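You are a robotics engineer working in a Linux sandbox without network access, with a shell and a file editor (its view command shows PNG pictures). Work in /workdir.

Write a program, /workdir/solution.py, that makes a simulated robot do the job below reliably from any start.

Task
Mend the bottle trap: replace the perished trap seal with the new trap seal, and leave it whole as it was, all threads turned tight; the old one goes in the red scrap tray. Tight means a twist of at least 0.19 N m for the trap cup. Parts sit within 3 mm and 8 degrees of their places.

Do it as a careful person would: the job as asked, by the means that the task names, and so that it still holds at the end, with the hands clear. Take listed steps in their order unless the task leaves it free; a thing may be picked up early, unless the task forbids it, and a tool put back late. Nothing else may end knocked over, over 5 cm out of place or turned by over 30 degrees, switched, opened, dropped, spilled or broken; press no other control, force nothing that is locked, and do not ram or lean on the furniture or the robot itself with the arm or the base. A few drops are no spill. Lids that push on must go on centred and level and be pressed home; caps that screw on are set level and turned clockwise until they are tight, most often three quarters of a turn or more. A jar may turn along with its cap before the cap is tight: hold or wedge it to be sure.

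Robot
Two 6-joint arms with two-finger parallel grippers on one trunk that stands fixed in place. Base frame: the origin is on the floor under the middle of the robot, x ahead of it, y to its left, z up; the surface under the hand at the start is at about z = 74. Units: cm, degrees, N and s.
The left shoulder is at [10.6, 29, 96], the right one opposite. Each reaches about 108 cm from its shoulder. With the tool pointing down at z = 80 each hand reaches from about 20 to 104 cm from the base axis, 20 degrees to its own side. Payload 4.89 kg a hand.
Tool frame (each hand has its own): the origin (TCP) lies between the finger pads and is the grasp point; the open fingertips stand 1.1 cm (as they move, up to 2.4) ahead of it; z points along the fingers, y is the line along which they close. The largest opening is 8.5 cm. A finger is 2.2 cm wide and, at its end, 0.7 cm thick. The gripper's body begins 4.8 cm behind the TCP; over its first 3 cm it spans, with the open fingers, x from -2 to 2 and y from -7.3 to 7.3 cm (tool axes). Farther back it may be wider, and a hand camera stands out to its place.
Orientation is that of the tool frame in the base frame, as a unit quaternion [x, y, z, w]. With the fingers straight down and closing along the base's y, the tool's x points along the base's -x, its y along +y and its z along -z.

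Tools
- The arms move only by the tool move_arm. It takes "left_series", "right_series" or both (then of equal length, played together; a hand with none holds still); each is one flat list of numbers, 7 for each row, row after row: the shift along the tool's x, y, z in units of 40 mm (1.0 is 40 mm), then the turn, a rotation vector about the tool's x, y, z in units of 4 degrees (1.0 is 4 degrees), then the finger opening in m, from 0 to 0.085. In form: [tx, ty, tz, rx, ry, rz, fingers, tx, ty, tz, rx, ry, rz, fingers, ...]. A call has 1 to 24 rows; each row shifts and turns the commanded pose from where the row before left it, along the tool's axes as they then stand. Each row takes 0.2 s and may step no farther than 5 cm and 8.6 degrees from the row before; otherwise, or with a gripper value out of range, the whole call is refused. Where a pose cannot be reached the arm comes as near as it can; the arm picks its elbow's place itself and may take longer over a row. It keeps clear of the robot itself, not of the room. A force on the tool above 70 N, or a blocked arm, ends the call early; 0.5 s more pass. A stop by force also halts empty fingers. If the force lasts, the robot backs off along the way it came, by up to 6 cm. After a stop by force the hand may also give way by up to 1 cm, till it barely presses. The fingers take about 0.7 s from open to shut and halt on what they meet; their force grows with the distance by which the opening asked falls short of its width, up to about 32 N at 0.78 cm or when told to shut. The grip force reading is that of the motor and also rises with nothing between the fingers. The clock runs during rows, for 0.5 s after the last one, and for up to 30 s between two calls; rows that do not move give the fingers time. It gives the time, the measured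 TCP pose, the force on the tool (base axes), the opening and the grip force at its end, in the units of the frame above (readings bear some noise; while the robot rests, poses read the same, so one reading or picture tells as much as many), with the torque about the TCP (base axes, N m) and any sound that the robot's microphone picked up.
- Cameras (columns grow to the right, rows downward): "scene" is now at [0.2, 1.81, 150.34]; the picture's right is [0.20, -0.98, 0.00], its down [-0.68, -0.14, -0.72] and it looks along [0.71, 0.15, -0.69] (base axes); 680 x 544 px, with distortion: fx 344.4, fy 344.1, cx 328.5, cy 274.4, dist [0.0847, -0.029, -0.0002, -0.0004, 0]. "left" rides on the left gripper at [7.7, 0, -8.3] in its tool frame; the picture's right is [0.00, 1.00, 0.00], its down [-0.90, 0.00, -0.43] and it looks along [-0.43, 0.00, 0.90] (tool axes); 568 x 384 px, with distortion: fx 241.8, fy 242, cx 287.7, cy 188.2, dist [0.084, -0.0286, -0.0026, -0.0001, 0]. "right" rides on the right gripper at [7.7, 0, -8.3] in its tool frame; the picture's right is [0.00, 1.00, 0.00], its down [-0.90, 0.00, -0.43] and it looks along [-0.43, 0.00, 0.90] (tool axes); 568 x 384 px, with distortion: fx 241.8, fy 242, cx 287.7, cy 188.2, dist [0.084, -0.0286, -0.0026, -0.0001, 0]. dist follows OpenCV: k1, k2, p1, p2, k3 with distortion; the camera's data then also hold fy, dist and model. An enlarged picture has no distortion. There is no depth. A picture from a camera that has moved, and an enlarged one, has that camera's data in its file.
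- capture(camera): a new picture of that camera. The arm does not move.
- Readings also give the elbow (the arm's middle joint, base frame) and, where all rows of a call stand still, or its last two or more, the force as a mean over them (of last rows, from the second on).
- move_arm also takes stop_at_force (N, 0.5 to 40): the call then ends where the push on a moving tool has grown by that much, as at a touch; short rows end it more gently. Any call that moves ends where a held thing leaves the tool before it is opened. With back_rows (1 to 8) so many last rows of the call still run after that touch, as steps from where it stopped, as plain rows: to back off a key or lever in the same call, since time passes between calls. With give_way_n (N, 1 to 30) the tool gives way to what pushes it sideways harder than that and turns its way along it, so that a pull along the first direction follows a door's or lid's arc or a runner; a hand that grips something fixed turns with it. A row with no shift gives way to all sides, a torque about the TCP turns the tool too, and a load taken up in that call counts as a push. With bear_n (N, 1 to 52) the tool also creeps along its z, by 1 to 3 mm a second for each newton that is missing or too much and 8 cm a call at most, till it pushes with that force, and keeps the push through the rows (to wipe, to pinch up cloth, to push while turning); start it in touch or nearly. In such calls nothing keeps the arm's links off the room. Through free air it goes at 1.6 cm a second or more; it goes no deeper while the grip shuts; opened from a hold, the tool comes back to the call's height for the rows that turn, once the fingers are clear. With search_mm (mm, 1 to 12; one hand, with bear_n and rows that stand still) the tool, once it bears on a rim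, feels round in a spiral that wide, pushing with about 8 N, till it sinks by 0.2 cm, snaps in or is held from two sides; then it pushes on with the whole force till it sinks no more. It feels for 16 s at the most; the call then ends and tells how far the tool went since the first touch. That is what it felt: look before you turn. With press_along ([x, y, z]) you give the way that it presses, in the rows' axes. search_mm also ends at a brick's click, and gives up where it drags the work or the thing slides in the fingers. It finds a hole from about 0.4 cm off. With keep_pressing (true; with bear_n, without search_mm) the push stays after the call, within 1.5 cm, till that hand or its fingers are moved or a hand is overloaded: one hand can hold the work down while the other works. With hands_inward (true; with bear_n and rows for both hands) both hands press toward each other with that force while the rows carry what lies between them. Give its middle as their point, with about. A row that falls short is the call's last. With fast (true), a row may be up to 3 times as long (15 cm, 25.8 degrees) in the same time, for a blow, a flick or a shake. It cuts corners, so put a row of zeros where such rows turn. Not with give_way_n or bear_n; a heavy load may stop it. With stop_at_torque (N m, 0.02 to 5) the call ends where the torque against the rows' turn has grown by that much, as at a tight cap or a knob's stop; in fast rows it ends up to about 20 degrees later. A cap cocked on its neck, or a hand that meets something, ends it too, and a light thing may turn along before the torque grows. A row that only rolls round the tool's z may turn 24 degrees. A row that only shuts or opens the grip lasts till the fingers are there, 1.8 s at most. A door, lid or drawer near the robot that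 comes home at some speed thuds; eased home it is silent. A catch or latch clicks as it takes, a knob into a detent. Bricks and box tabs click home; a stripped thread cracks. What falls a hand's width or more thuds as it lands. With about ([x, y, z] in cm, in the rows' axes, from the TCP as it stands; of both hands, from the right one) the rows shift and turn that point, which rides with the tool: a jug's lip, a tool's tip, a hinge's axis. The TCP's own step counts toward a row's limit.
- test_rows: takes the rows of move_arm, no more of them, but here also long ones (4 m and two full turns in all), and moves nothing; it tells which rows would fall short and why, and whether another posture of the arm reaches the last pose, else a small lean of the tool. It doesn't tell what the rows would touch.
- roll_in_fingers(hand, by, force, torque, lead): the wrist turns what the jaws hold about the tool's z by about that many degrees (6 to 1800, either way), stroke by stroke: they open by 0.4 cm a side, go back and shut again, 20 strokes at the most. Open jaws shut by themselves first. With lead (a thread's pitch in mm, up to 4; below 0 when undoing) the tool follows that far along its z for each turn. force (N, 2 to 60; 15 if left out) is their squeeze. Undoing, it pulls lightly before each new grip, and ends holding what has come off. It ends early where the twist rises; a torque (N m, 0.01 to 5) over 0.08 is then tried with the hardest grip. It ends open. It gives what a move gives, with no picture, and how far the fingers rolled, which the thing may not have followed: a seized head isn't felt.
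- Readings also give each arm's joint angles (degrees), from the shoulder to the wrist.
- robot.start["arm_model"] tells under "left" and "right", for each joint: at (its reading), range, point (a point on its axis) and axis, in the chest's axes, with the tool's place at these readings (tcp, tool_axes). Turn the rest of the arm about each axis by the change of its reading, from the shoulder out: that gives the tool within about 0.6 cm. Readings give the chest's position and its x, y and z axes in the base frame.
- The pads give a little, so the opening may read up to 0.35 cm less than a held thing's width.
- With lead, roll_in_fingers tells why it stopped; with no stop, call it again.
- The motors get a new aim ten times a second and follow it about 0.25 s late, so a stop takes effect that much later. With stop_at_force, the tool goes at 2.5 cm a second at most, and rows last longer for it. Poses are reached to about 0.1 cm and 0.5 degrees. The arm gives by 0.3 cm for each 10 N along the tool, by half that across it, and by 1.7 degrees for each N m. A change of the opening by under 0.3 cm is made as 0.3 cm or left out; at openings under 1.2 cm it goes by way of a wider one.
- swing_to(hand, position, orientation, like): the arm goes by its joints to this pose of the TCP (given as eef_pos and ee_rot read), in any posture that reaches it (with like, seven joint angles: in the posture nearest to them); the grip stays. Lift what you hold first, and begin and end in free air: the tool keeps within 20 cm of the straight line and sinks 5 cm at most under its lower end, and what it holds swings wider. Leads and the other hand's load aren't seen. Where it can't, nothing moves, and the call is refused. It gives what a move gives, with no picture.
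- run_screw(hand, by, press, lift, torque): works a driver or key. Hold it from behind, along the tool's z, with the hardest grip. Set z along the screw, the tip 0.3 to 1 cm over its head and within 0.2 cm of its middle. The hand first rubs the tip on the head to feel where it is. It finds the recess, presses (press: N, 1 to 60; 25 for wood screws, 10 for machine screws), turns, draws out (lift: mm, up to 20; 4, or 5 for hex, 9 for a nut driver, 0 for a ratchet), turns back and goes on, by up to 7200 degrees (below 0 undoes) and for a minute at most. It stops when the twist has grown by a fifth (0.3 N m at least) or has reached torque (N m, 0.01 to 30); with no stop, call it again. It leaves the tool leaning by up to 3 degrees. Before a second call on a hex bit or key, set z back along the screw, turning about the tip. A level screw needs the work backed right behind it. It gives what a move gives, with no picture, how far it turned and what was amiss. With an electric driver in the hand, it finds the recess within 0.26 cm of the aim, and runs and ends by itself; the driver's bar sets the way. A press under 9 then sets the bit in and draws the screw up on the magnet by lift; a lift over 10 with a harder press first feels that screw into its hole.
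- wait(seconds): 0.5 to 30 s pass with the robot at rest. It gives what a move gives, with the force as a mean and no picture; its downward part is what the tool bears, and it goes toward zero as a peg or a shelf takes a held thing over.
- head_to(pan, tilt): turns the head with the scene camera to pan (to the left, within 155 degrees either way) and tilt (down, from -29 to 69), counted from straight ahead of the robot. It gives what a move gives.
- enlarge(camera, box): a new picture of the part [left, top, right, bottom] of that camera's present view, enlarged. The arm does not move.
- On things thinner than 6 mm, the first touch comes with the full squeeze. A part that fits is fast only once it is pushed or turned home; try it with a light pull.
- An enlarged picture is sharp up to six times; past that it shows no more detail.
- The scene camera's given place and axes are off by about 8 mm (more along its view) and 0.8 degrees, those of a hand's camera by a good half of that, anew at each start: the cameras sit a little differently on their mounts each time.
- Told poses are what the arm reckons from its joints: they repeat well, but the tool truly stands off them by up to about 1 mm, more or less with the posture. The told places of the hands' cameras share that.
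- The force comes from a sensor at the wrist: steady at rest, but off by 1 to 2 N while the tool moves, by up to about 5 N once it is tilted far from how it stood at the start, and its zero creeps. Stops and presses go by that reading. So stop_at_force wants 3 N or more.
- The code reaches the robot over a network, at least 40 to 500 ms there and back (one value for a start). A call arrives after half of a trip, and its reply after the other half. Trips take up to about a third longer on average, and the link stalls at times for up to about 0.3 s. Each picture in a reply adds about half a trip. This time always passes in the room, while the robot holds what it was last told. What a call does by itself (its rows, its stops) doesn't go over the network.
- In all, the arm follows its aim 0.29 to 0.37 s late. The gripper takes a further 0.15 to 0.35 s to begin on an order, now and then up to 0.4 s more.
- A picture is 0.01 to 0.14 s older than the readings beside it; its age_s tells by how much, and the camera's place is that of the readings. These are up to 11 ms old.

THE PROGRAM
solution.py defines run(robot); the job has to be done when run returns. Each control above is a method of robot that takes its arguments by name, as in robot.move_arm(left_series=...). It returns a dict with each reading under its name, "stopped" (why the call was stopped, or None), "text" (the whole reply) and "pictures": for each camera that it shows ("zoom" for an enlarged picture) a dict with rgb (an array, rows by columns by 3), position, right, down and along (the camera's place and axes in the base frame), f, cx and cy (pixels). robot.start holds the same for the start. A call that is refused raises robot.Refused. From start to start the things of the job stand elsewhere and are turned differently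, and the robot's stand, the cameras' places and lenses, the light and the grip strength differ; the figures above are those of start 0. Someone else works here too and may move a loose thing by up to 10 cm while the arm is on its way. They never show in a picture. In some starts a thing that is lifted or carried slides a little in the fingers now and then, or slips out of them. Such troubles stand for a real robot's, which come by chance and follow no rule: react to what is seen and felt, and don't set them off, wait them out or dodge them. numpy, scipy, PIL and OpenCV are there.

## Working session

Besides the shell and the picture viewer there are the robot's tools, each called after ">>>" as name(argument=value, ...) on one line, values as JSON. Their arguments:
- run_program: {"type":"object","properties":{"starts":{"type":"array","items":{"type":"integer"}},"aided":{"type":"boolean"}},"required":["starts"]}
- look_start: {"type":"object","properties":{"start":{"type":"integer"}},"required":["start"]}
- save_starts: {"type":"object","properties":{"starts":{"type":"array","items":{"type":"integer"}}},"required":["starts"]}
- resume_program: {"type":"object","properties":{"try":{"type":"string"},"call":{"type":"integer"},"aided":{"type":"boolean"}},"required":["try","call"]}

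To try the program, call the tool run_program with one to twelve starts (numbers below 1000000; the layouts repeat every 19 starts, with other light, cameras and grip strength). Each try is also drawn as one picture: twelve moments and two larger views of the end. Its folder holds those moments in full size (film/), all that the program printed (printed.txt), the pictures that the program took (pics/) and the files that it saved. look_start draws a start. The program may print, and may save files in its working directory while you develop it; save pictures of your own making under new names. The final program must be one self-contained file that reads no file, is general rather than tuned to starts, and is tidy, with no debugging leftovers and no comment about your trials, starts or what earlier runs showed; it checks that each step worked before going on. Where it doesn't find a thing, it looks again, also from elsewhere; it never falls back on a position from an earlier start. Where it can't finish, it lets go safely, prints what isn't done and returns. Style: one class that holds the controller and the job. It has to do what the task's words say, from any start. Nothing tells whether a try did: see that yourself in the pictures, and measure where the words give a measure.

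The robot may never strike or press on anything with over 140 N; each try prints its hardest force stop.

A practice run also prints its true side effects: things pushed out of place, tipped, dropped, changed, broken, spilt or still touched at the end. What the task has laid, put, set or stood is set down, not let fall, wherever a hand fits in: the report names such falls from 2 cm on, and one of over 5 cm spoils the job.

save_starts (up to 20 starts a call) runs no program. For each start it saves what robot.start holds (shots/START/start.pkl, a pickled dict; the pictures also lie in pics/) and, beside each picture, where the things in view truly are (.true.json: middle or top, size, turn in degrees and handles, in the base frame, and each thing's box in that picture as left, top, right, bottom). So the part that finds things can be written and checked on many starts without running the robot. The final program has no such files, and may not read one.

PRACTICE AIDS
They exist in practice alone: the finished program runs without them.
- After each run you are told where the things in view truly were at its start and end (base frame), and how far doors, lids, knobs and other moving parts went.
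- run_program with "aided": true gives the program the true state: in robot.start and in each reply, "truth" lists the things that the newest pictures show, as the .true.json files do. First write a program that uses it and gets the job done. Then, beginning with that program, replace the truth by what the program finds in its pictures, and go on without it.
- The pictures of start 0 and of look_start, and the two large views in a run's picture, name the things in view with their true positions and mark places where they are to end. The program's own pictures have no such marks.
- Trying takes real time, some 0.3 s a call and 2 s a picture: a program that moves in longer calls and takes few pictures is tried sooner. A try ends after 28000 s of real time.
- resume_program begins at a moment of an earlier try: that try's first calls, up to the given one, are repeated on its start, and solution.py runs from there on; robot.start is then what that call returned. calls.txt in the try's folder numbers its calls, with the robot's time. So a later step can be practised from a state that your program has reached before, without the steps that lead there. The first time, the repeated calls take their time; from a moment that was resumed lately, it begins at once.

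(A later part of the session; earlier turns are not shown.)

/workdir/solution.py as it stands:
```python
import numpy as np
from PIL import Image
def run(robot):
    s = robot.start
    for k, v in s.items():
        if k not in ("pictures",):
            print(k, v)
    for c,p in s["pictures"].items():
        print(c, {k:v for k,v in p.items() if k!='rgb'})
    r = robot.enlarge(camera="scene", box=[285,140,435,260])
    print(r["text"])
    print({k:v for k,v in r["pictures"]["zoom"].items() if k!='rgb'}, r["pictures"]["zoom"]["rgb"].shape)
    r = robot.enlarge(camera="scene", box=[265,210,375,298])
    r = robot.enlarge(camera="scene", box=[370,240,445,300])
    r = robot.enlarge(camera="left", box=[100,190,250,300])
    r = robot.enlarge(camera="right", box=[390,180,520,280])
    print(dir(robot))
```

View /workdir/work/ov0.png

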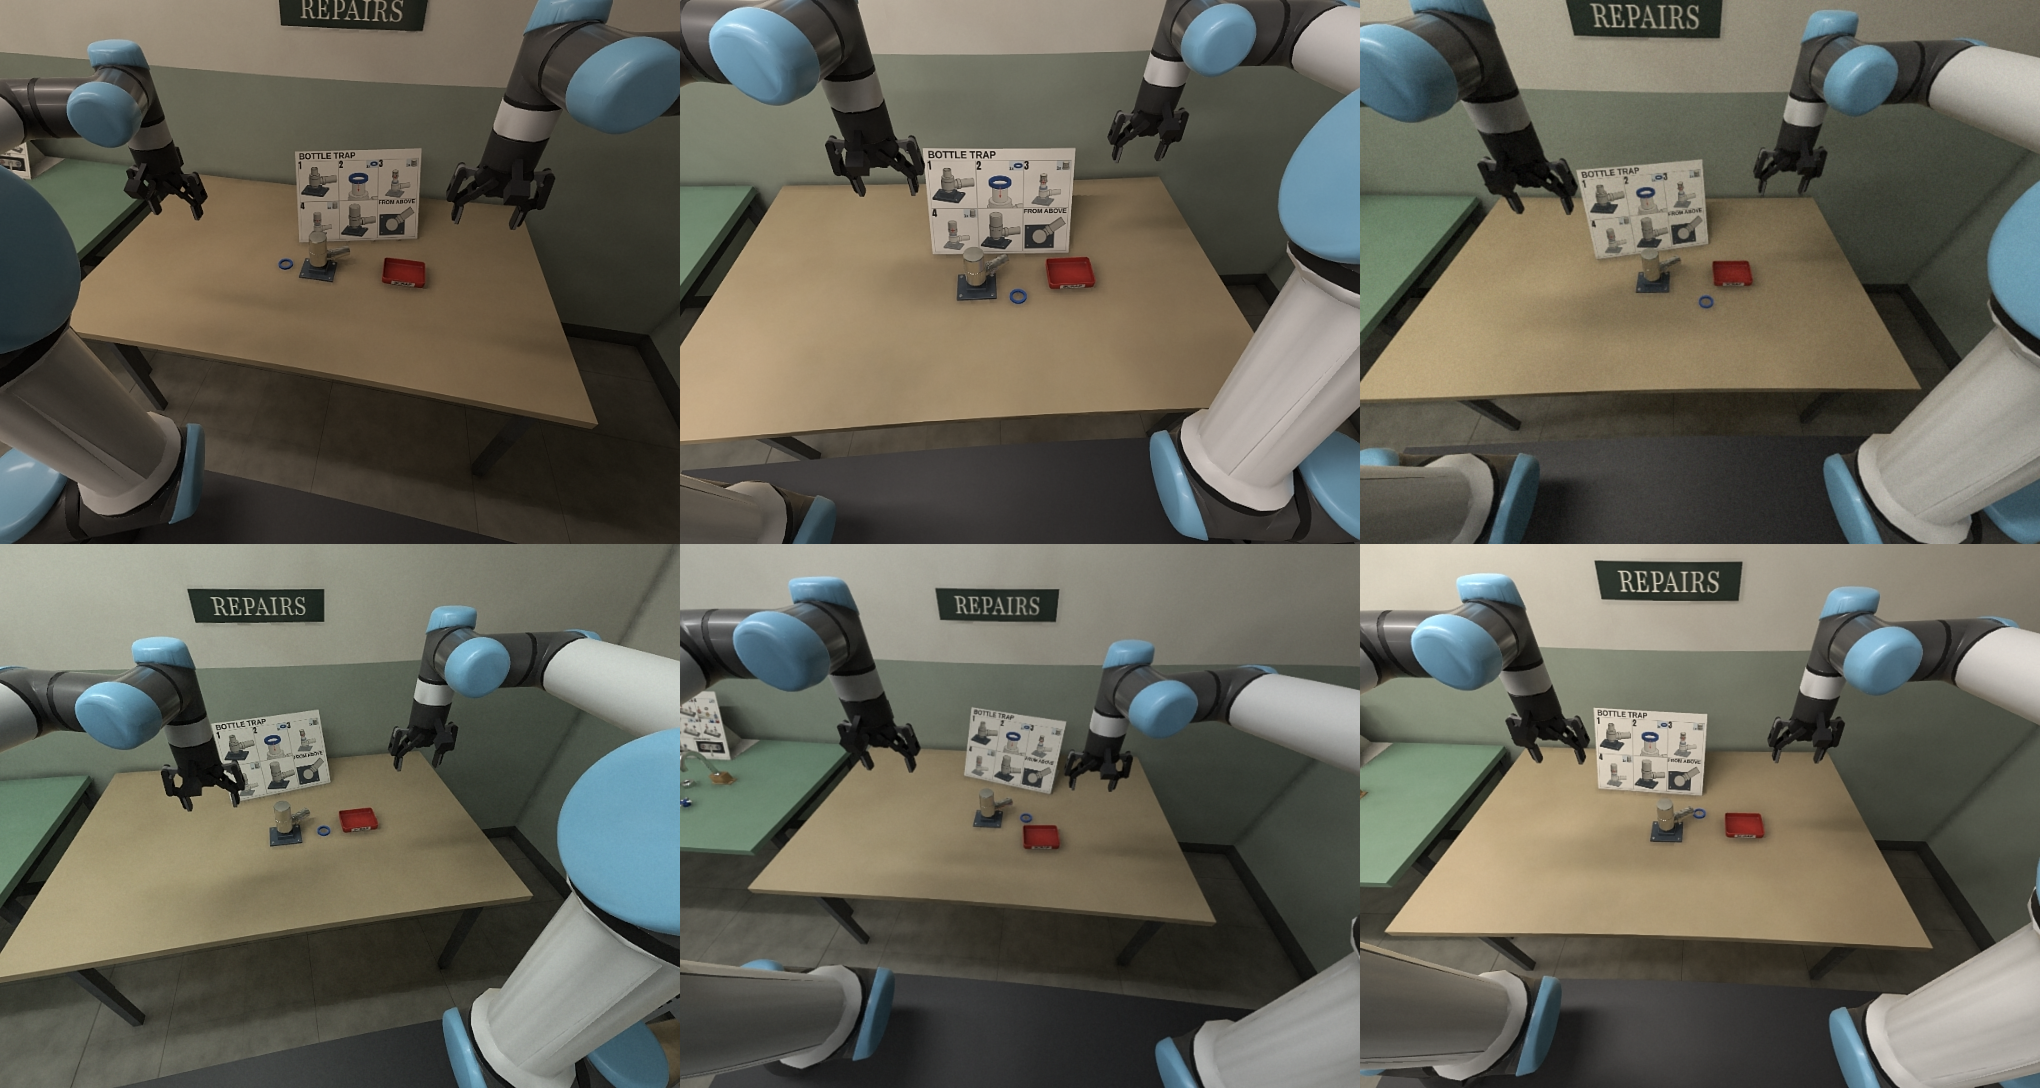

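View /workdir/work/ov1.png

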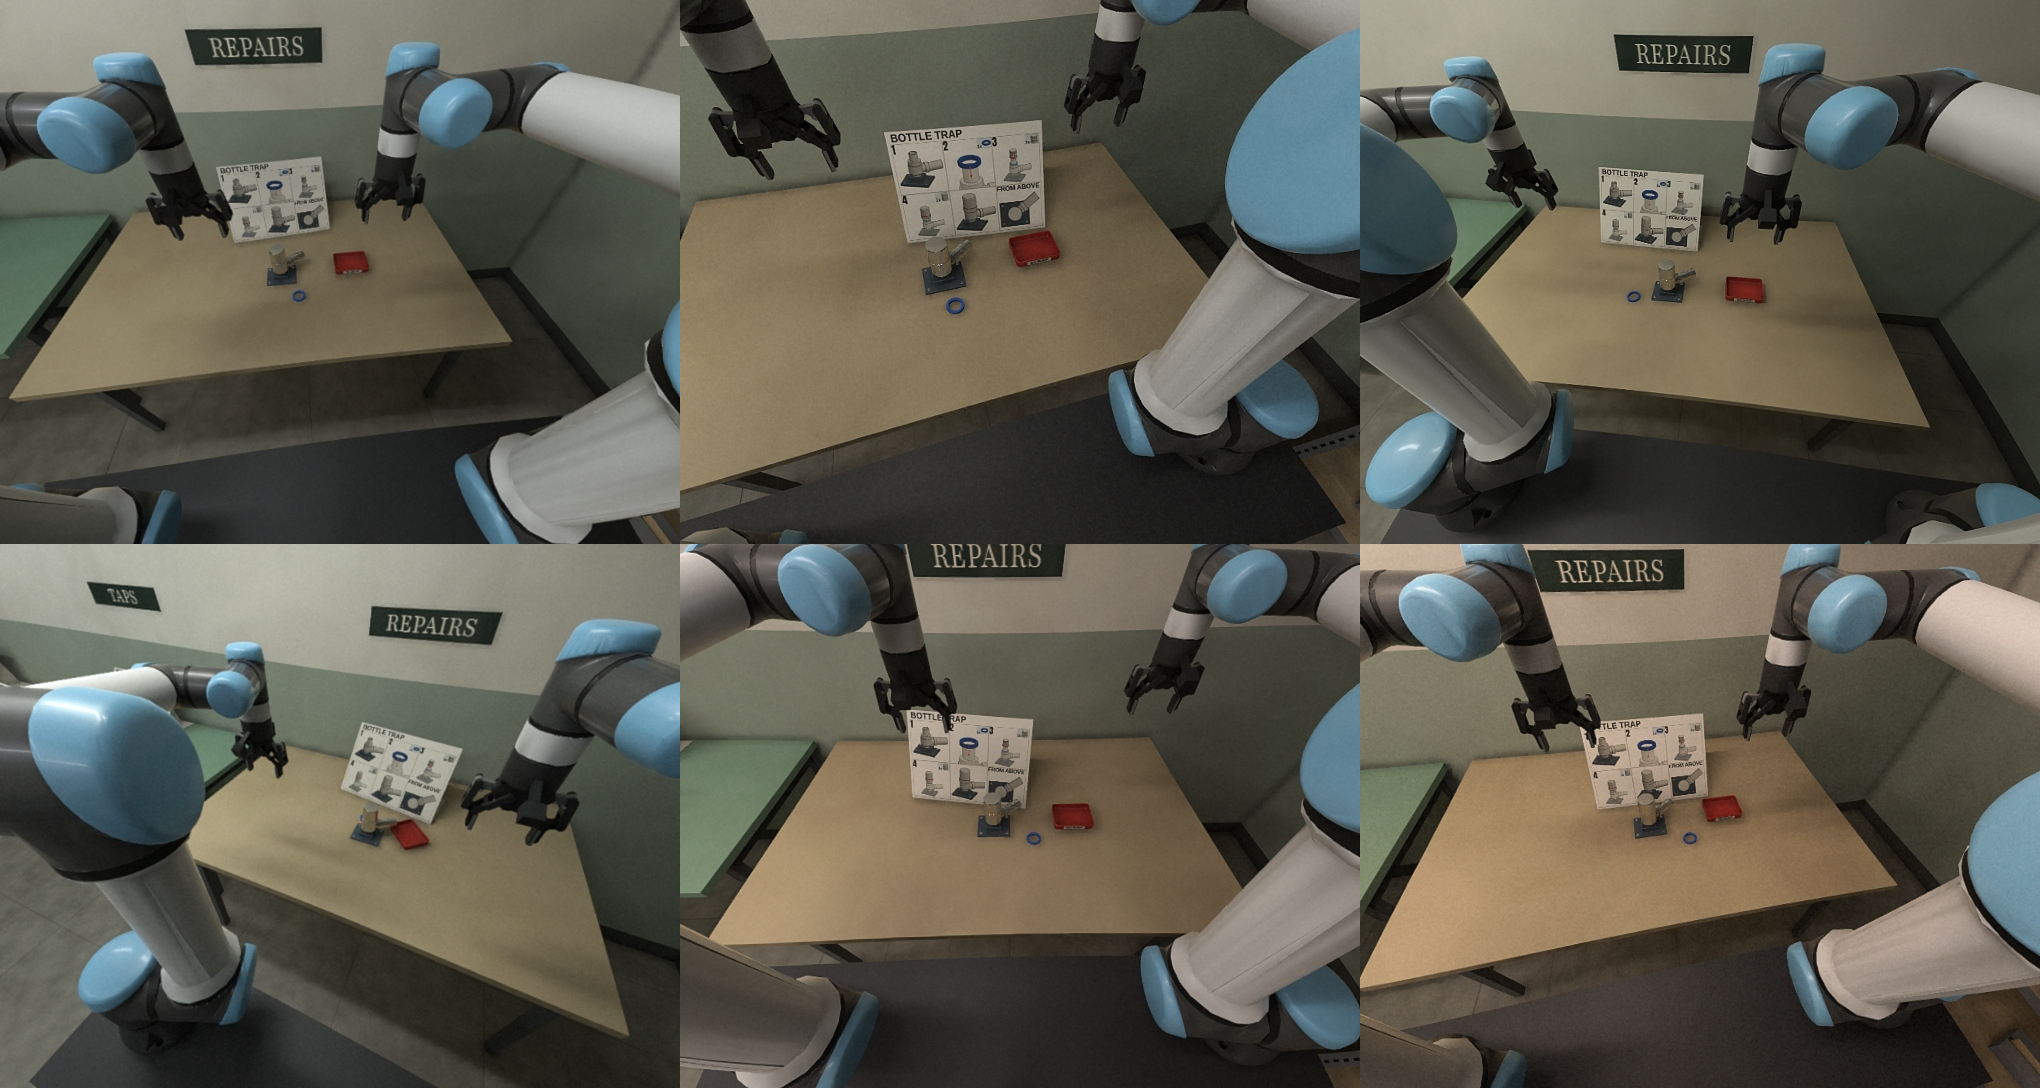

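View /workdir/work/ov2.png

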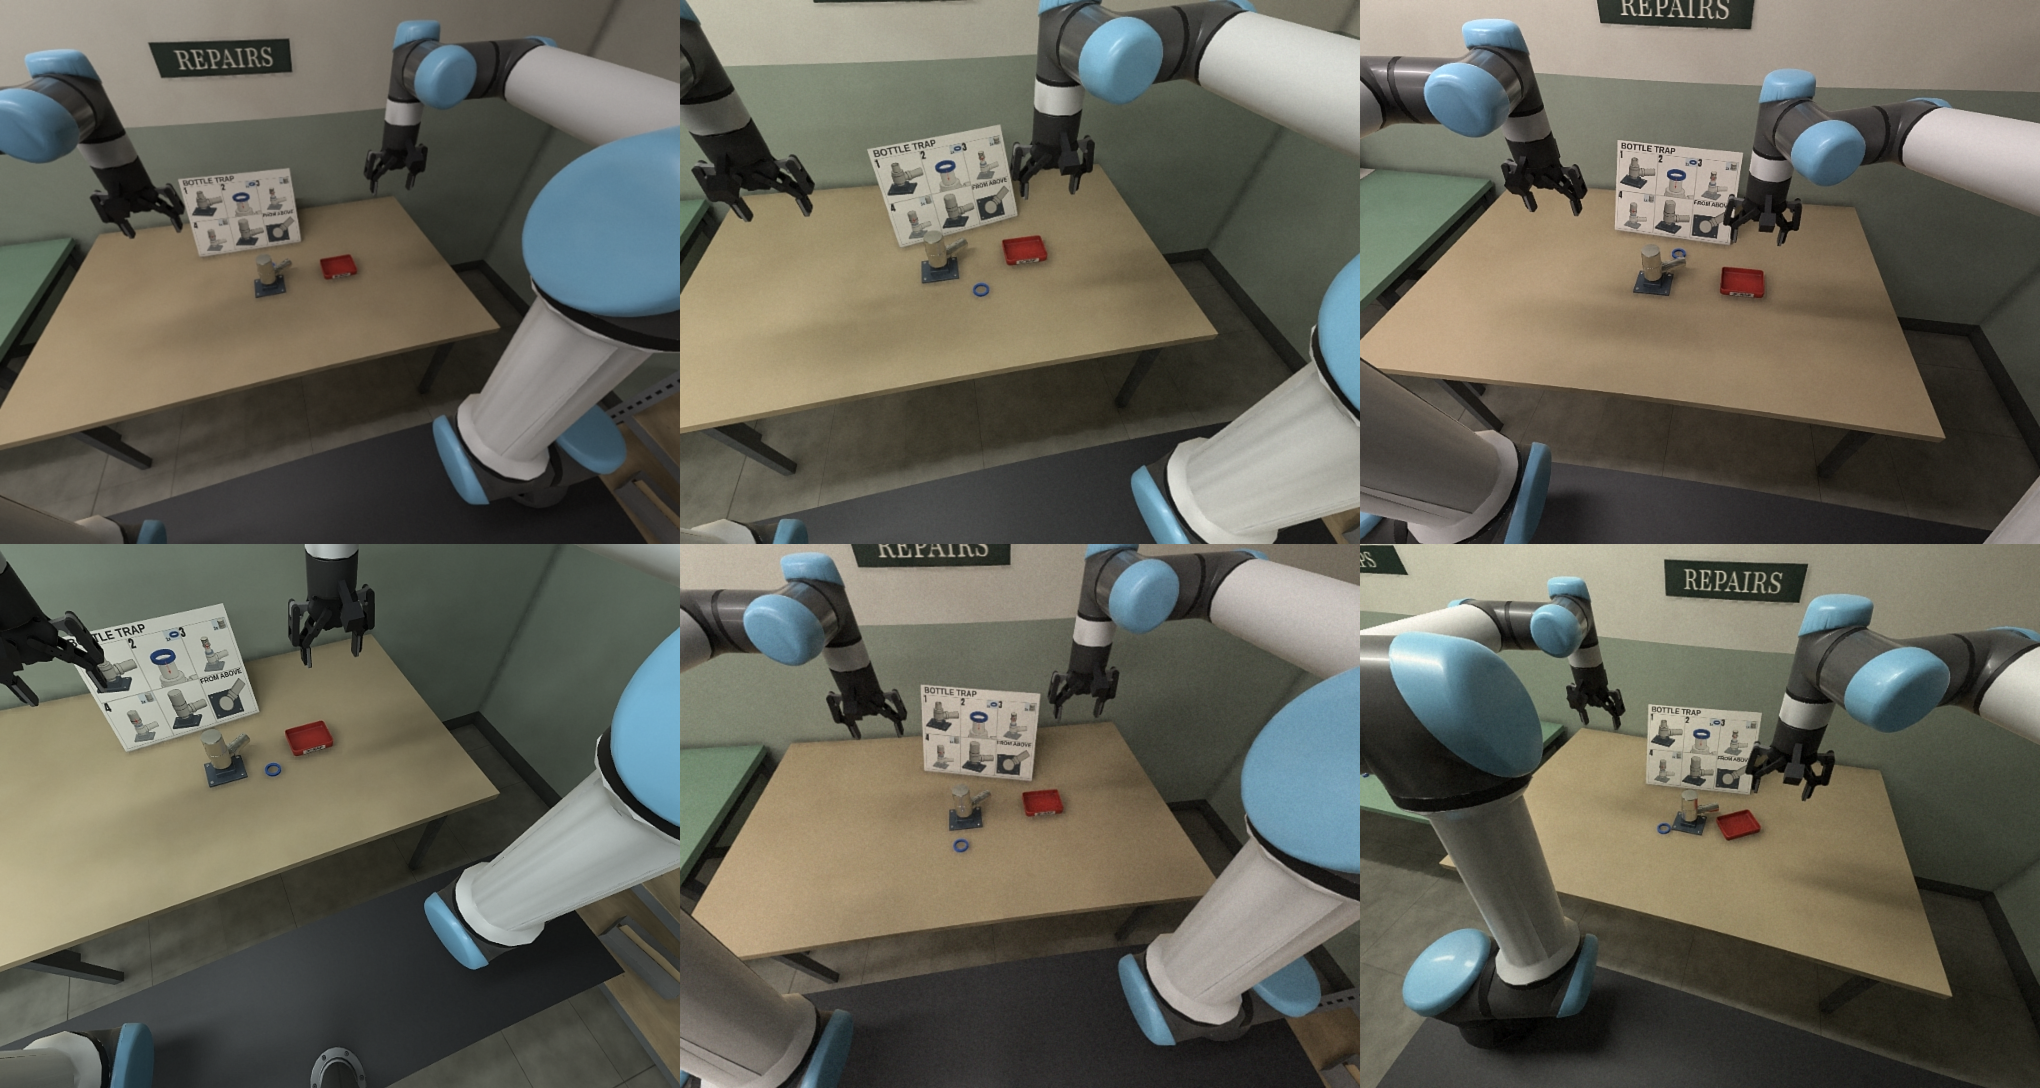

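```bash
cd /workdir; cat > work/lib.py <<'EOF'
import numpy as np, cv2, pickle
from scipy.spatial.transform import Rotation as Rot
DOWN = np.diag([-1.0, 1.0, -1.0])
def down(yaw=0.0, pitch=0.0):
    return Rot.from_euler('z', yaw, degrees=True).as_matrix() @ DOWN @ Rot.from_euler('y', pitch, degrees=True).as_matrix()
class Dev:
    def __init__(s, robot, hand='left'):
        s.r = robot; s.h = hand; s.last = robot.start
        s.grip = {h: min(0.085, robot.start[h+'_width']/100) for h in ('left','right')}
    def pos(s): return np.array(s.last[s.h+'_eef_pos'], float)
    def rot(s): return Rot.from_quat(s.last[s.h+'_ee_rot']).as_matrix()
    def show(s, tag=''):
        l = s.last; h = s.h
        R = s.rot(); yaw = np.degrees(np.arctan2(-R[1,0], -R[0,0]))
        print(tag, 't', l['t'], 'p', l[h+'_eef_pos'], 'yaw %.1f' % yaw, 'z', np.round(R[:,2],3), 'F', l[h+'_force'], 'T', l[h+'_torque'], 'w', l[h+'_width'], l[h+'_finger_force'], 'stop', l['stopped'])
        extra = [x for x in l['text'].split('\n') if not x.startswith(('t:','left_','right_','chest','head pan'))]
        if extra: print('     ', extra)
    def call(s, name, tag='', **k):
        r = getattr(s.r, name)(**k)
        if s.h+'_eef_pos' in r:
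            s.last = r; s.show(tag or name)
        return r
    def rows(s, p, R, g, step=4.0, turn=8.0):
        p0, R0 = s.pos(), s.rot()
        rv = Rot.from_matrix(R0.T @ R).as_rotvec()
        n = max(1, int(np.ceil(max(np.linalg.norm(p-p0)/step, np.degrees(np.linalg.norm(rv))/turn))))
        out = []
        for i in range(n):
            Ri = R0 @ Rot.from_rotvec(rv*i/n).as_matrix()
            out.append(list(Ri.T @ (p-p0)/n/4) + list(np.degrees(rv)/n/4) + [g])
        return out
    def go(s, p=None, R=None, g=None, step=4.0, turn=8.0, tag='go', **k):
        p = s.pos() if p is None else np.array(p, float)
        R = s.rot() if R is None else R
        if g is not None: s.grip[s.h] = g
        rows = s.rows(p, R, s.grip[s.h], step, turn)
        for i in range(0, len(rows), 24):
            r = s.call('move_arm', tag, **{s.h+'_series': [float(x) for row in rows[i:i+24] for x in row]}, **k)
            if r['stopped']: break
        return r
    def raw(s, rows, tag='raw', **k):
        s.grip[s.h] = rows[-1][6]
        return s.call('move_arm', tag, **{s.h+'_series': [float(x) for row in rows for x in row]}, **k)
    def fingers(s, g, n=1):
        return s.raw([[0,0,0,0,0,0,g]]*n, 'fingers')
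    def project(s, pic, P):
        d = np.array(P, float) - pic['position']
        z = d @ pic['along']; x, y = d @ pic['right']/z, d @ pic['down']/z
        k = pic.get('dist')
        if k is not None:
            r2 = x*x+y*y; m = 1+k[0]*r2+k[1]*r2*r2
            x, y = x*m+2*k[2]*x*y+k[3]*(r2+2*x*x), y*m+k[2]*(r2+2*y*y)+2*k[3]*x*y
        return np.array([pic['cx']+pic['f']*x, pic['cy']+pic.get('fy',pic['f'])*y])
    def zoom(s, cam, P, half):
        pic = s.r.capture(camera=cam)['pictures'][cam]
        u, v = s.project(pic, P); H, W = pic['rgb'].shape[:2]
        hw = half*W/H
        u = np.clip(u, hw, W-hw); v = np.clip(v, half, H-half)
        return s.r.enlarge(camera=cam, box=[int(u-hw), int(v-half), int(u+hw), int(v+half)])
    def truth(s, r=None):
        for t in (r or s.last).get('truth', []): print('   truth', t)
EOF
cat > work/e1.py <<'EOF'
def run(robot):
    d = Dev(robot)
    print(robot.start['truth'])
    print(robot.start['arm_model'])
    C = np.array([58.5, 5.0])
    r = d.go([*C, 105], down(0))
    print(r.keys(), r['pictures'].keys())
    d.go([*C, 94], down(0))
    d.zoom('left', [*C, 85], 100)
    d.go([*C, 85.5], down(0), step=1, stop_at_force=8)
    d.fingers(0.0)
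    d.raw([[0,0,0,0,0,-2,0]]*3)
    d.raw([[0,0,0,0,0,-2,0]]*3)
    d.raw([[0,0,0,0,0,-2,0]]*3)
    d.truth()
    r = d.call('roll_in_fingers', hand='left', by=-1080, force=30, lead=-2)
    print(r['text'])
    d.truth()
EOF
cat > work/b.sh <<'EOF'
#!/bin/bash
cat /workdir/work/lib.py /workdir/work/$1.py > /workdir/solution.py
EOF
chmod +x work/b.sh; work/b.sh e1
```

```text
(no output)
```

>>> run_program(starts=[1], aided=true)

```text
start 1: the program ran to its end; ended at 80 s after 10 calls; force stops 0; side effects: none; picture: runs/003_start1/film.png
truly, at the start (base frame, cm): new trap seal middle [54.4, -6.5, 74.4], turned 73.0 degrees; trap cup middle [58.5, 5.0, 84.7], turned -90.0 degrees; red scrap tray top [61.5, -22.0, 74.4], turned -90.0 degrees; scrap tray middle [61.5, -22.0, 75.2], turned -90.0 degrees; leaflet middle [80.7, -2.7, 87.3], turned -92.0 degrees
truly, at the end (base frame, cm): new trap seal middle [54.4, -6.5, 74.4], turned 73.0 degrees; trap cup middle [58.5, 5.0, 85.5], turned 42.0 degrees; red scrap tray top [61.5, -22.0, 74.4], turned -90.0 degrees; leaflet middle [80.7, -2.7, 87.3], turned -92.0 degrees; scrap tray middle [61.5, -22.0, 75.2], turned -90.0 degrees
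14.6 p [58.48, 5.04, 85.6] yaw 71.8 z [ 0.  0. -1.] F [-0.4, 0.0, 3.0] T [0.04, 0.02, -0.03] w 5.4 34.7 stop None
      ["left joints allow a turn about the tool's z of: [270.0, -80.0]"]
   truth {'name': 'new trap seal', 'centre': [54.4, -6.5, 74.4], 'size': [4.7, 4.7, 0.8], 'yaw': 73.0, 'tilt': 0, 'foot_top_z': [74.0, 74.8]}
   truth {'name': 'trap cup', 'centre': [58.5, 5.0, 84.8], 'size': [5.7, 5.7, 6.6], 'yaw': -18.0, 'tilt': 0, 'foot_top_z': [81.5, 88.1]}
   truth {'name': 'red scrap tray', 'top': [61.5, -22.0, 74.4], 'size': [12.4, 9.4], 'yaw': -90.0}
   truth {'name': 'leaflet', 'centre': [80.7, -2.7, 87.3], 'size': [42.0, 19.3, 26.5], 'yaw': -92.0, 'tilt': 0, 'foot_top_z': [74.0, 100.5]}
   truth {'name': 'scrap tray', 'centre': [61.5, -22.0, 75.2], 'size': [13.0, 10.0, 2.5], 'yaw': -90.0, 'tilt': 0, 'foot_top_z': [74.0, 76.5]}
roll_in_fingers t 79.6 p [58.46, 5.0, 86.41] yaw 132.1 z [ 0.003  0.001 -1.   ] F [0.4, 0.0, -0.1] T [0.0, 0.06, -0.01] w 6.79 0.1 stop None
      ['fingers rolled: -780.0', 'strokes: 5']
t: 79.6
left_eef_pos: [58.46, 5.0, 86.41]
left_ee_rot: [0.914, -0.406, 0.001, -0.001]
left_force: [0.4, 0.0, -0.1]
left_mean force: [0.26, -0.13, -0.16]
left_torque: [0.0, 0.06, -0.01]
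left_width: 6.79
left_finger_force: 0.1
left_joint angles: [23.2, 29.1, 0.0, 96.0, 125.3, 90.1, 155.3]
left_elbow: [24.71, 33.19, 133.1]
right_eef_pos: [66.21, -32.74, 109.07]
right_ee_rot: [-0.001, 1.0, 0.0, 0.0]
right_force: [0.9, 0.4, -0.4]
right_mean force: [0.73, 0.46, -0.23]
right_torque: [-0.05, 0.13, 0.01]
right_width: 8.52
right_finger_force: 0.1
right_joint angles: [-3.9, 14.2, 0.0, 81.6, 95.8, 90.0, -4.0]
right_elbow: [16.39, -41.99, 137.2]
chest position: [-0.0, 0.0, 96.0]
chest axes: [[1.0, 0.0, 0.0], [0.0, 1.0, 0.0], [0.0, 0.0, 1.0]]
head pan, tilt: [-3.0, 50.1]
fingers rolled: -780.0
strokes: 5
   truth {'name': 'new trap seal', 'centre': [54.4, -6.5, 74.4], 'size': [4.7, 4.7, 0.8], 'yaw': 73.0, 'tilt': 0, 'foot_top_z': [74.0, 74.8]}
   truth {'name': 'trap cup', 'centre': [58.5, 5.0, 85.5], 'size': [5.7, 5.7, 6.6], 'yaw': 42.0, 'tilt': 0, 'foot_top_z': [82.2, 88.8]}
   truth {'name': 'red scrap tray', 'top': [61.5, -22.0, 74.4], 'size': [12.4, 9.4], 'yaw': -90.0}
   truth {'name': 'leaflet', 'centre': [80.7, -2.7, 87.3], 'size': [42.0, 19.3, 26.5], 'yaw': -92.0, 'tilt': 0, 'foot_top_z': [74.0, 100.5]}
   truth {'name': 'scrap tray', 'centre': [61.5, -22.0, 75.2], 'size': [13.0, 10.0, 2.5], 'yaw': -90.0, 'tilt': 0, 'foot_top_z': [74.0, 76.5]}
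```

```bash
cd /workdir; cat runs/003_start1/printed.txt | cut -c1-700 | head -24; cat runs/003_start1/calls.txt; ls runs/003_start1/pics
```

```text
[{'name': 'new trap seal', 'centre': [54.4, -6.5, 74.4], 'size': [4.7, 4.7, 0.8], 'yaw': 73.0, 'tilt': 0, 'foot_top_z': [74.0, 74.8]}, {'name': 'trap cup', 'centre': [58.5, 5.0, 84.7], 'size': [5.7, 5.7, 6.6], 'yaw': -90.0, 'tilt': 0, 'foot_top_z': [81.4, 88.0]}, {'name': 'red scrap tray', 'top': [61.5, -22.0, 74.4], 'size': [12.4, 9.4], 'yaw': -90.0}, {'name': 'scrap tray', 'centre': [61.5, -22.0, 75.2], 'size': [13.0, 10.0, 2.5], 'yaw': -90.0, 'tilt': 0, 'foot_top_z': [74.0, 76.5]}, {'name': 'leaflet', 'centre': [80.7, -2.7, 87.3], 'size': [42.0, 19.3, 26.5], 'yaw': -92.0, 'tilt': 0, 'foot_top_z': [74.0, 100.5]}]
{'left': {'at': [11.62, 1.88, 0.0, 91.63, 93.52, 90.05, 11.64], 'range': [[-170.0, 170.0], [-95.0, 112.0], [0.0, 0.0], [2.0, 164.0], [-66.0, 273.0], [-170.0, 170.0], [-175.0, 175.0]], 'point': [[6.0, 42.0, 0.0], [3.22, 28.48, 0.0], [3.22, 28.48, 0.0], [7.22, 41.03, 42.48], [45.55, 33.15, 40.08], [42.99, 20.71, 40.08], [52.79, 18.71, 30.08]], 'axis': [[0.0, 0.0, -1.0], [0.2014, 0.9795, 0.0], [0.0, 0.0, 0.0], [0.2014, 0.9795, 0.0], [-0.2014, -0.9795, 0.0], [0.9795, -0.2014, 0.0003], [-0.0005, -0.0008, 1.0]], 'slides': [False, False, False, False, False, False, False], 'tcp': [52.8, 18.72, 15.88], 'tool_axes': [[-1.0, -0.0003, -0.0005], [-0.0003, 1.0, 0.0008], [0.0005, 0.0008, -1.0]]}, 'right':
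go t 1.8 p [58.49, 4.92, 104.97] yaw -0.0 z [ 0.     0.004 -1.   ] F [0.0, 0.0, -0.3] T [0.0, -0.01, 0.0] w 8.52 0.1 stop None
      ["left joints allow a turn about the tool's z of: [190.0, -150.0]"]
dict_keys(['stopped', 'text', 't', 'left_eef_pos', 'left_ee_rot', 'left_force', 'left_torque', 'left_width', 'left_finger_force', 'left_joint angles', 'left_elbow', 'right_eef_pos', 'right_ee_rot', 'right_force', 'right_torque', 'right_width', 'right_finger_force', 'right_joint angles', 'right_elbow', "left joints allow a turn about the tool's z of", 'chest position', 'chest axes', 'head pan, tilt', 'truth', 'pictures']) dict_keys([])
go t 3.2 p [58.5, 5.01, 94.0] yaw -0.0 z [ 0.  0. -1.] F [0.3, 0.2, 0.5] T [-0.03, 0.04, 0.0] w 8.52 0.0 stop None
      ["left joints allow a turn about the tool's z of: [190.0, -150.0]"]
go t 8.1 p [58.44, 4.97, 85.5] yaw -0.0 z [ 0.  0. -1.] F [0.4, 0.2, 0.4] T [-0.03, 0.04, 0.01] w 8.52 0.1 stop None
      ["left joints allow a turn about the tool's z of: [190.0, -150.0]"]
fingers t 10.3 p [58.49, 4.99, 85.55] yaw 0.1 z [-0.     0.002 -1.   ] F [1.0, -1.3, -0.2] T [0.27, 0.09, -0.01] w 5.4 34.4 stop None
      ["left joints allow a turn about the tool's z of: [190.0, -150.0]"]
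raw t 11.8 p [58.5, 5.03, 85.56] yaw 23.9 z [-0.     0.002 -1.   ] F [-0.1, -0.3, 0.3] T [0.05, -0.05, -0.09] w 5.4 33.4 stop None
      ["left joints allow a turn about the tool's z of: [220.0, -120.0]"]
raw t 13.2 p [58.49, 5.04, 85.58] yaw 48.1 z [ 0.  0. -1.] F [-0.7, 0.2, 2.2] T [0.03, -0.02, -0.04] w 5.4 34.1 stop None
      ["left joints allow a turn about the tool's z of: [240.0, -100.0]"]
raw t 14.6 p [58.48, 5.04, 85.6] yaw 71.8 z [ 0.  0. -1.] F [-0.4, 0.0, 3.0] T [0.04, 0.02, -0.03] w 5.4 34.7 stop None
      ["left joints allow a turn about the tool's z of: [270.0, -80.0]"]
   truth {'name': 'new trap seal', 'centre': [54.4, -6.5, 74.4], 'size': [4.7, 4.7, 0.8], 'yaw': 73.0, 'tilt': 0, 'foot_top_z': [74.0, 74.8]}
   truth {'name': 'trap cup', 'centre': [58.5, 5.0, 84.8], 'size': [5.7, 5.7, 6.6], 'yaw': -18.0, 'tilt': 0, 'foot_top_z': [81.5, 88.1]}
   truth {'name': 'red scrap tray', 'top': [61.5, -22.0, 74.4], 'size': [12.4, 9.4], 'yaw': -90.0}
   truth {'name': 'leaflet', 'centre': [80.7, -2.7, 87.3], 'size': [42.0, 19.3, 26.5], 'yaw': -92.0, 'tilt': 0, 'foot_top_z': [74.0, 100.5]}
   truth {'name': 'scrap tray', 'centre': [61.5, -22.0, 75.2], 'size': [13.0, 10.0, 2.5], 'yaw': -90.0, 'tilt': 0, 'foot_top_z': [74.0, 76.5]}
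roll_in_fingers t 79.6 p [58.46, 5.0, 86.41] yaw 132.1 z [ 0.003  0.001 -1.   ] F [0.4, 0.0, -0.1] T [0.0, 0.06, -0.01] w 6.79 0.1 stop None
      ['fingers rolled: -780.0', 'strokes: 5']
1 1.8 s move_arm
2 3.2 s move_arm
3 3.4 s capture
4 3.7 s enlarge
5 8.1 s move_arm
6 10.3 s move_arm
7 11.8 s move_arm
8 13.2 s move_arm
9 14.6 s move_arm
10 79.6 s roll_in_fingers
000_left.json
000_left.png
000_right.json
000_right.png
000_scene.json
000_scene.png
003_left.json
003_left.png
004_zoom.json
004_zoom.png
```

View /workdir/runs/003_start1/film.png

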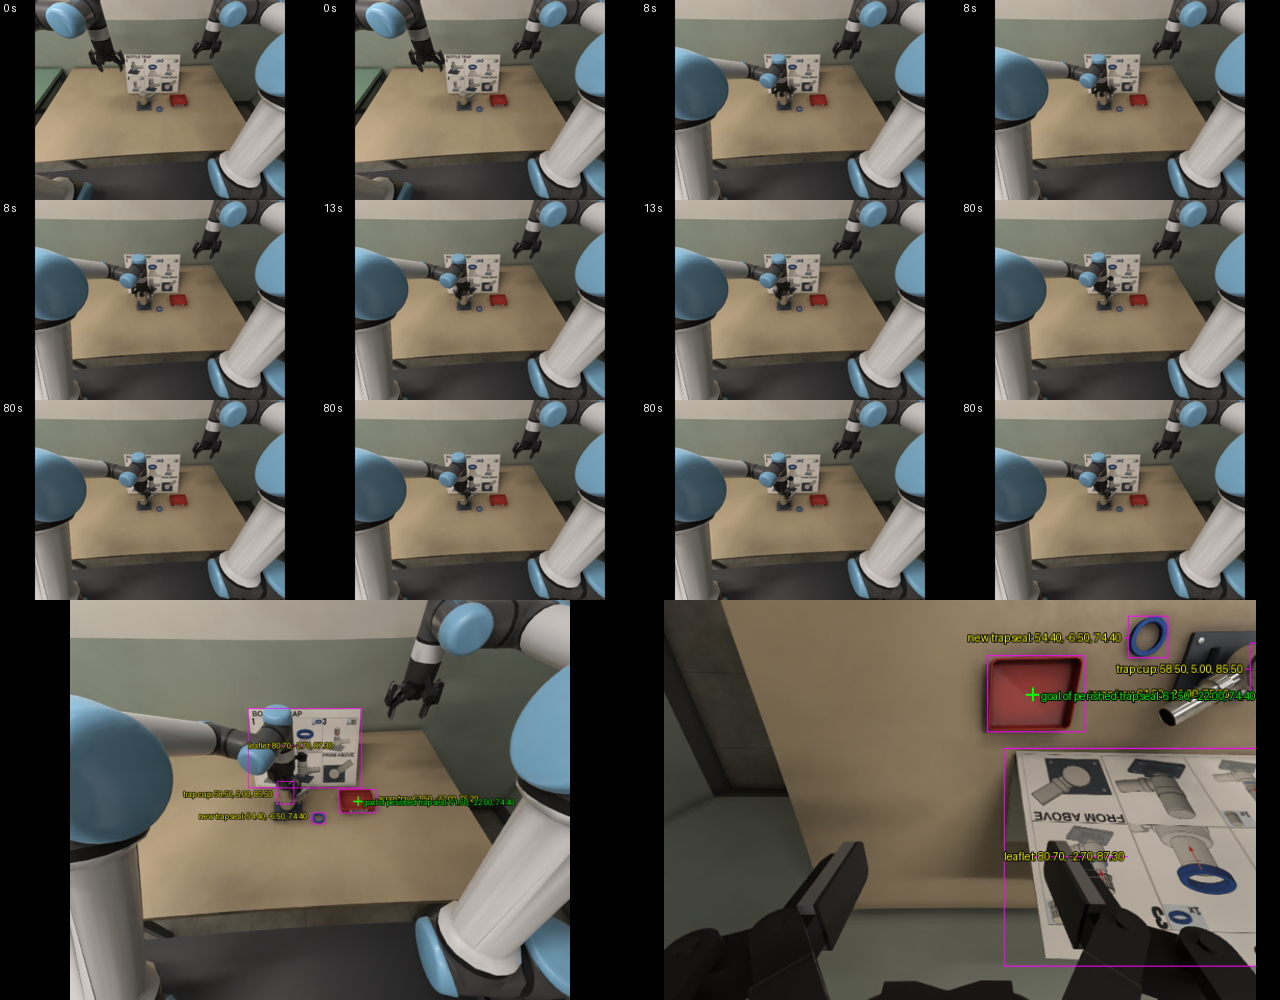

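```bash
cd /workdir; cat > work/e2.py <<'EOF'
def run(robot):
    d = Dev(robot)
    C = np.array([58.5, 5.0])
    d.go([*C, 86.4], down(-90), g=0.075)
    d.fingers(0.0)
    for k in range(8):
        r = d.raw([[0,0,-0.1,0,0,0,0]]*3, 'pull', stop_at_force=6)
        d.truth(robot.capture(camera='left'))
        if not r['stopped']: break
        d.raw([[0,0,0.02,0,0,0,0]], 'back')
        d.raw([[0,0,-0.033/4/1,0,0,-7.5/1.25*1,0]]*1+[[0,0,-0.02/4,0,0,-6,0]]*1, 'turn')
    d.go(d.pos()+[0,0,10], step=1, stop_at_force=8)
    d.go(None, down(0))
    d.go([48, 22, 95])
    d.go([48, 22, 76], step=1, stop_at_force=5)
    d.fingers(0.085)
    d.go([48, 22, 98])
    d.go([*C, 98])
    d.truth(d.zoom('left', [*C, 84], 60))
    d.go([C[0]-7, C[1], 90], down(0, -30))
    d.truth(d.zoom('left', [*C, 84], 70))
    d.go([48, 22, 105], down(0))
    d.truth(d.zoom('scene', [*C, 82], 45))
EOF
work/b.sh e2
```

```text
(no output)
```

>>> resume_program(try="003_start1", call=10, aided=true)

```text
start 1: the program ran to its end; ended at 131 s after 49 calls; force stops 1, the hardest at 83 N; side effects: none; picture: runs/004_start1/film.png
truly, at the start (base frame, cm): new trap seal middle [54.4, -6.5, 74.4], turned 73.0 degrees; trap cup middle [58.5, 5.0, 84.7], turned -90.0 degrees; red scrap tray top [61.5, -22.0, 74.4], turned -90.0 degrees; scrap tray middle [61.5, -22.0, 75.2], turned -90.0 degrees; leaflet middle [80.7, -2.7, 87.3], turned -92.0 degrees
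truly, at the end (base frame, cm): new trap seal middle [54.4, -6.5, 74.4], turned 73.0 degrees; trap cup middle [58.5, 5.0, 85.3], turned 174.0 degrees; red scrap tray top [61.5, -22.0, 74.4], turned -90.0 degrees; scrap tray middle [61.5, -22.0, 75.2], turned -90.0 degrees; leaflet middle [80.7, -2.7, 87.3], turned -92.0 degrees
: 1, the hardest at 83 N']
   truth {'name': 'new trap seal', 'centre': [54.4, -6.5, 74.4], 'size': [4.7, 4.7, 0.8], 'yaw': 73.0, 'tilt': 0, 'foot_top_z': [74.0, 74.8]}
   truth {'name': 'trap cup', 'centre': [58.5, 5.0, 85.3], 'size': [5.7, 5.7, 6.6], 'yaw': 174.0, 'tilt': 0, 'foot_top_z': [82.0, 88.6]}
   truth {'name': 'red scrap tray', 'top': [61.5, -22.0, 74.4], 'size': [12.4, 9.4], 'yaw': -90.0}
   truth {'name': 'leaflet', 'centre': [80.7, -2.7, 87.3], 'size': [42.0, 19.3, 26.5], 'yaw': -92.0, 'tilt': 0, 'foot_top_z': [74.0, 100.5]}
   truth {'name': 'scrap tray', 'centre': [61.5, -22.0, 75.2], 'size': [13.0, 10.0, 2.5], 'yaw': -90.0, 'tilt': 0, 'foot_top_z': [74.0, 76.5]}
go t 127.7 p [51.59, 5.03, 90.07] yaw -0.1 z [ 0.502 -0.001 -0.865] F [-0.2, 2.8, 0.1] T [-0.32, 0.03, -0.17] w 8.52 0.1 stop None
      ["left joints allow a turn about the tool's z of: [200.0, -140.0]", 'stops so far: 1, the hardest at 83 N']
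   truth {'name': 'new trap seal', 'centre': [54.4, -6.5, 74.4], 'size': [4.7, 4.7, 0.8], 'yaw': 73.0, 'tilt': 0, 'foot_top_z': [74.0, 74.8]}
   truth {'name': 'trap cup', 'centre': [58.5, 5.0, 85.3], 'size': [5.7, 5.7, 6.6], 'yaw': 174.0, 'tilt': 0, 'foot_top_z': [82.0, 88.6]}
   truth {'name': 'red scrap tray', 'top': [61.5, -22.0, 74.4], 'size': [12.4, 9.4], 'yaw': -90.0}
   truth {'name': 'leaflet', 'centre': [80.7, -2.7, 87.3], 'size': [42.0, 19.3, 26.5], 'yaw': -92.0, 'tilt': 0, 'foot_top_z': [74.0, 100.5]}
   truth {'name': 'scrap tray', 'centre': [61.5, -22.0, 75.2], 'size': [13.0, 10.0, 2.5], 'yaw': -90.0, 'tilt': 0, 'foot_top_z': [74.0, 76.5]}
go t 130.4 p [47.9, 22.07, 104.91] yaw 0.1 z [ 0.006 -0.004 -1.   ] F [0.6, -0.5, 0.0] T [0.08, 0.07, 0.0] w 8.52 0.1 stop None
      ["left joints allow a turn about the tool's z of: [180.0, -160.0]", 'stops so far: 1, the hardest at 83 N']
   truth {'name': 'new trap seal', 'centre': [54.4, -6.5, 74.4], 'size': [4.7, 4.7, 0.8], 'yaw': 73.0, 'tilt': 0, 'foot_top_z': [74.0, 74.8]}
   truth {'name': 'trap cup', 'centre': [58.5, 5.0, 85.3], 'size': [5.7, 5.7, 6.6], 'yaw': 174.0, 'tilt': 0, 'foot_top_z': [82.0, 88.6]}
   truth {'name': 'red scrap tray', 'top': [61.5, -22.0, 74.4], 'size': [12.4, 9.4], 'yaw': -90.0}
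   truth {'name': 'scrap tray', 'centre': [61.5, -22.0, 75.2], 'size': [13.0, 10.0, 2.5], 'yaw': -90.0, 'tilt': 0, 'foot_top_z': [74.0, 76.5]}
   truth {'name': 'leaflet', 'centre': [80.7, -2.7, 87.3], 'size': [42.0, 19.3, 26.5], 'yaw': -92.0, 'tilt': 0, 'foot_top_z': [74.0, 100.5]}
```

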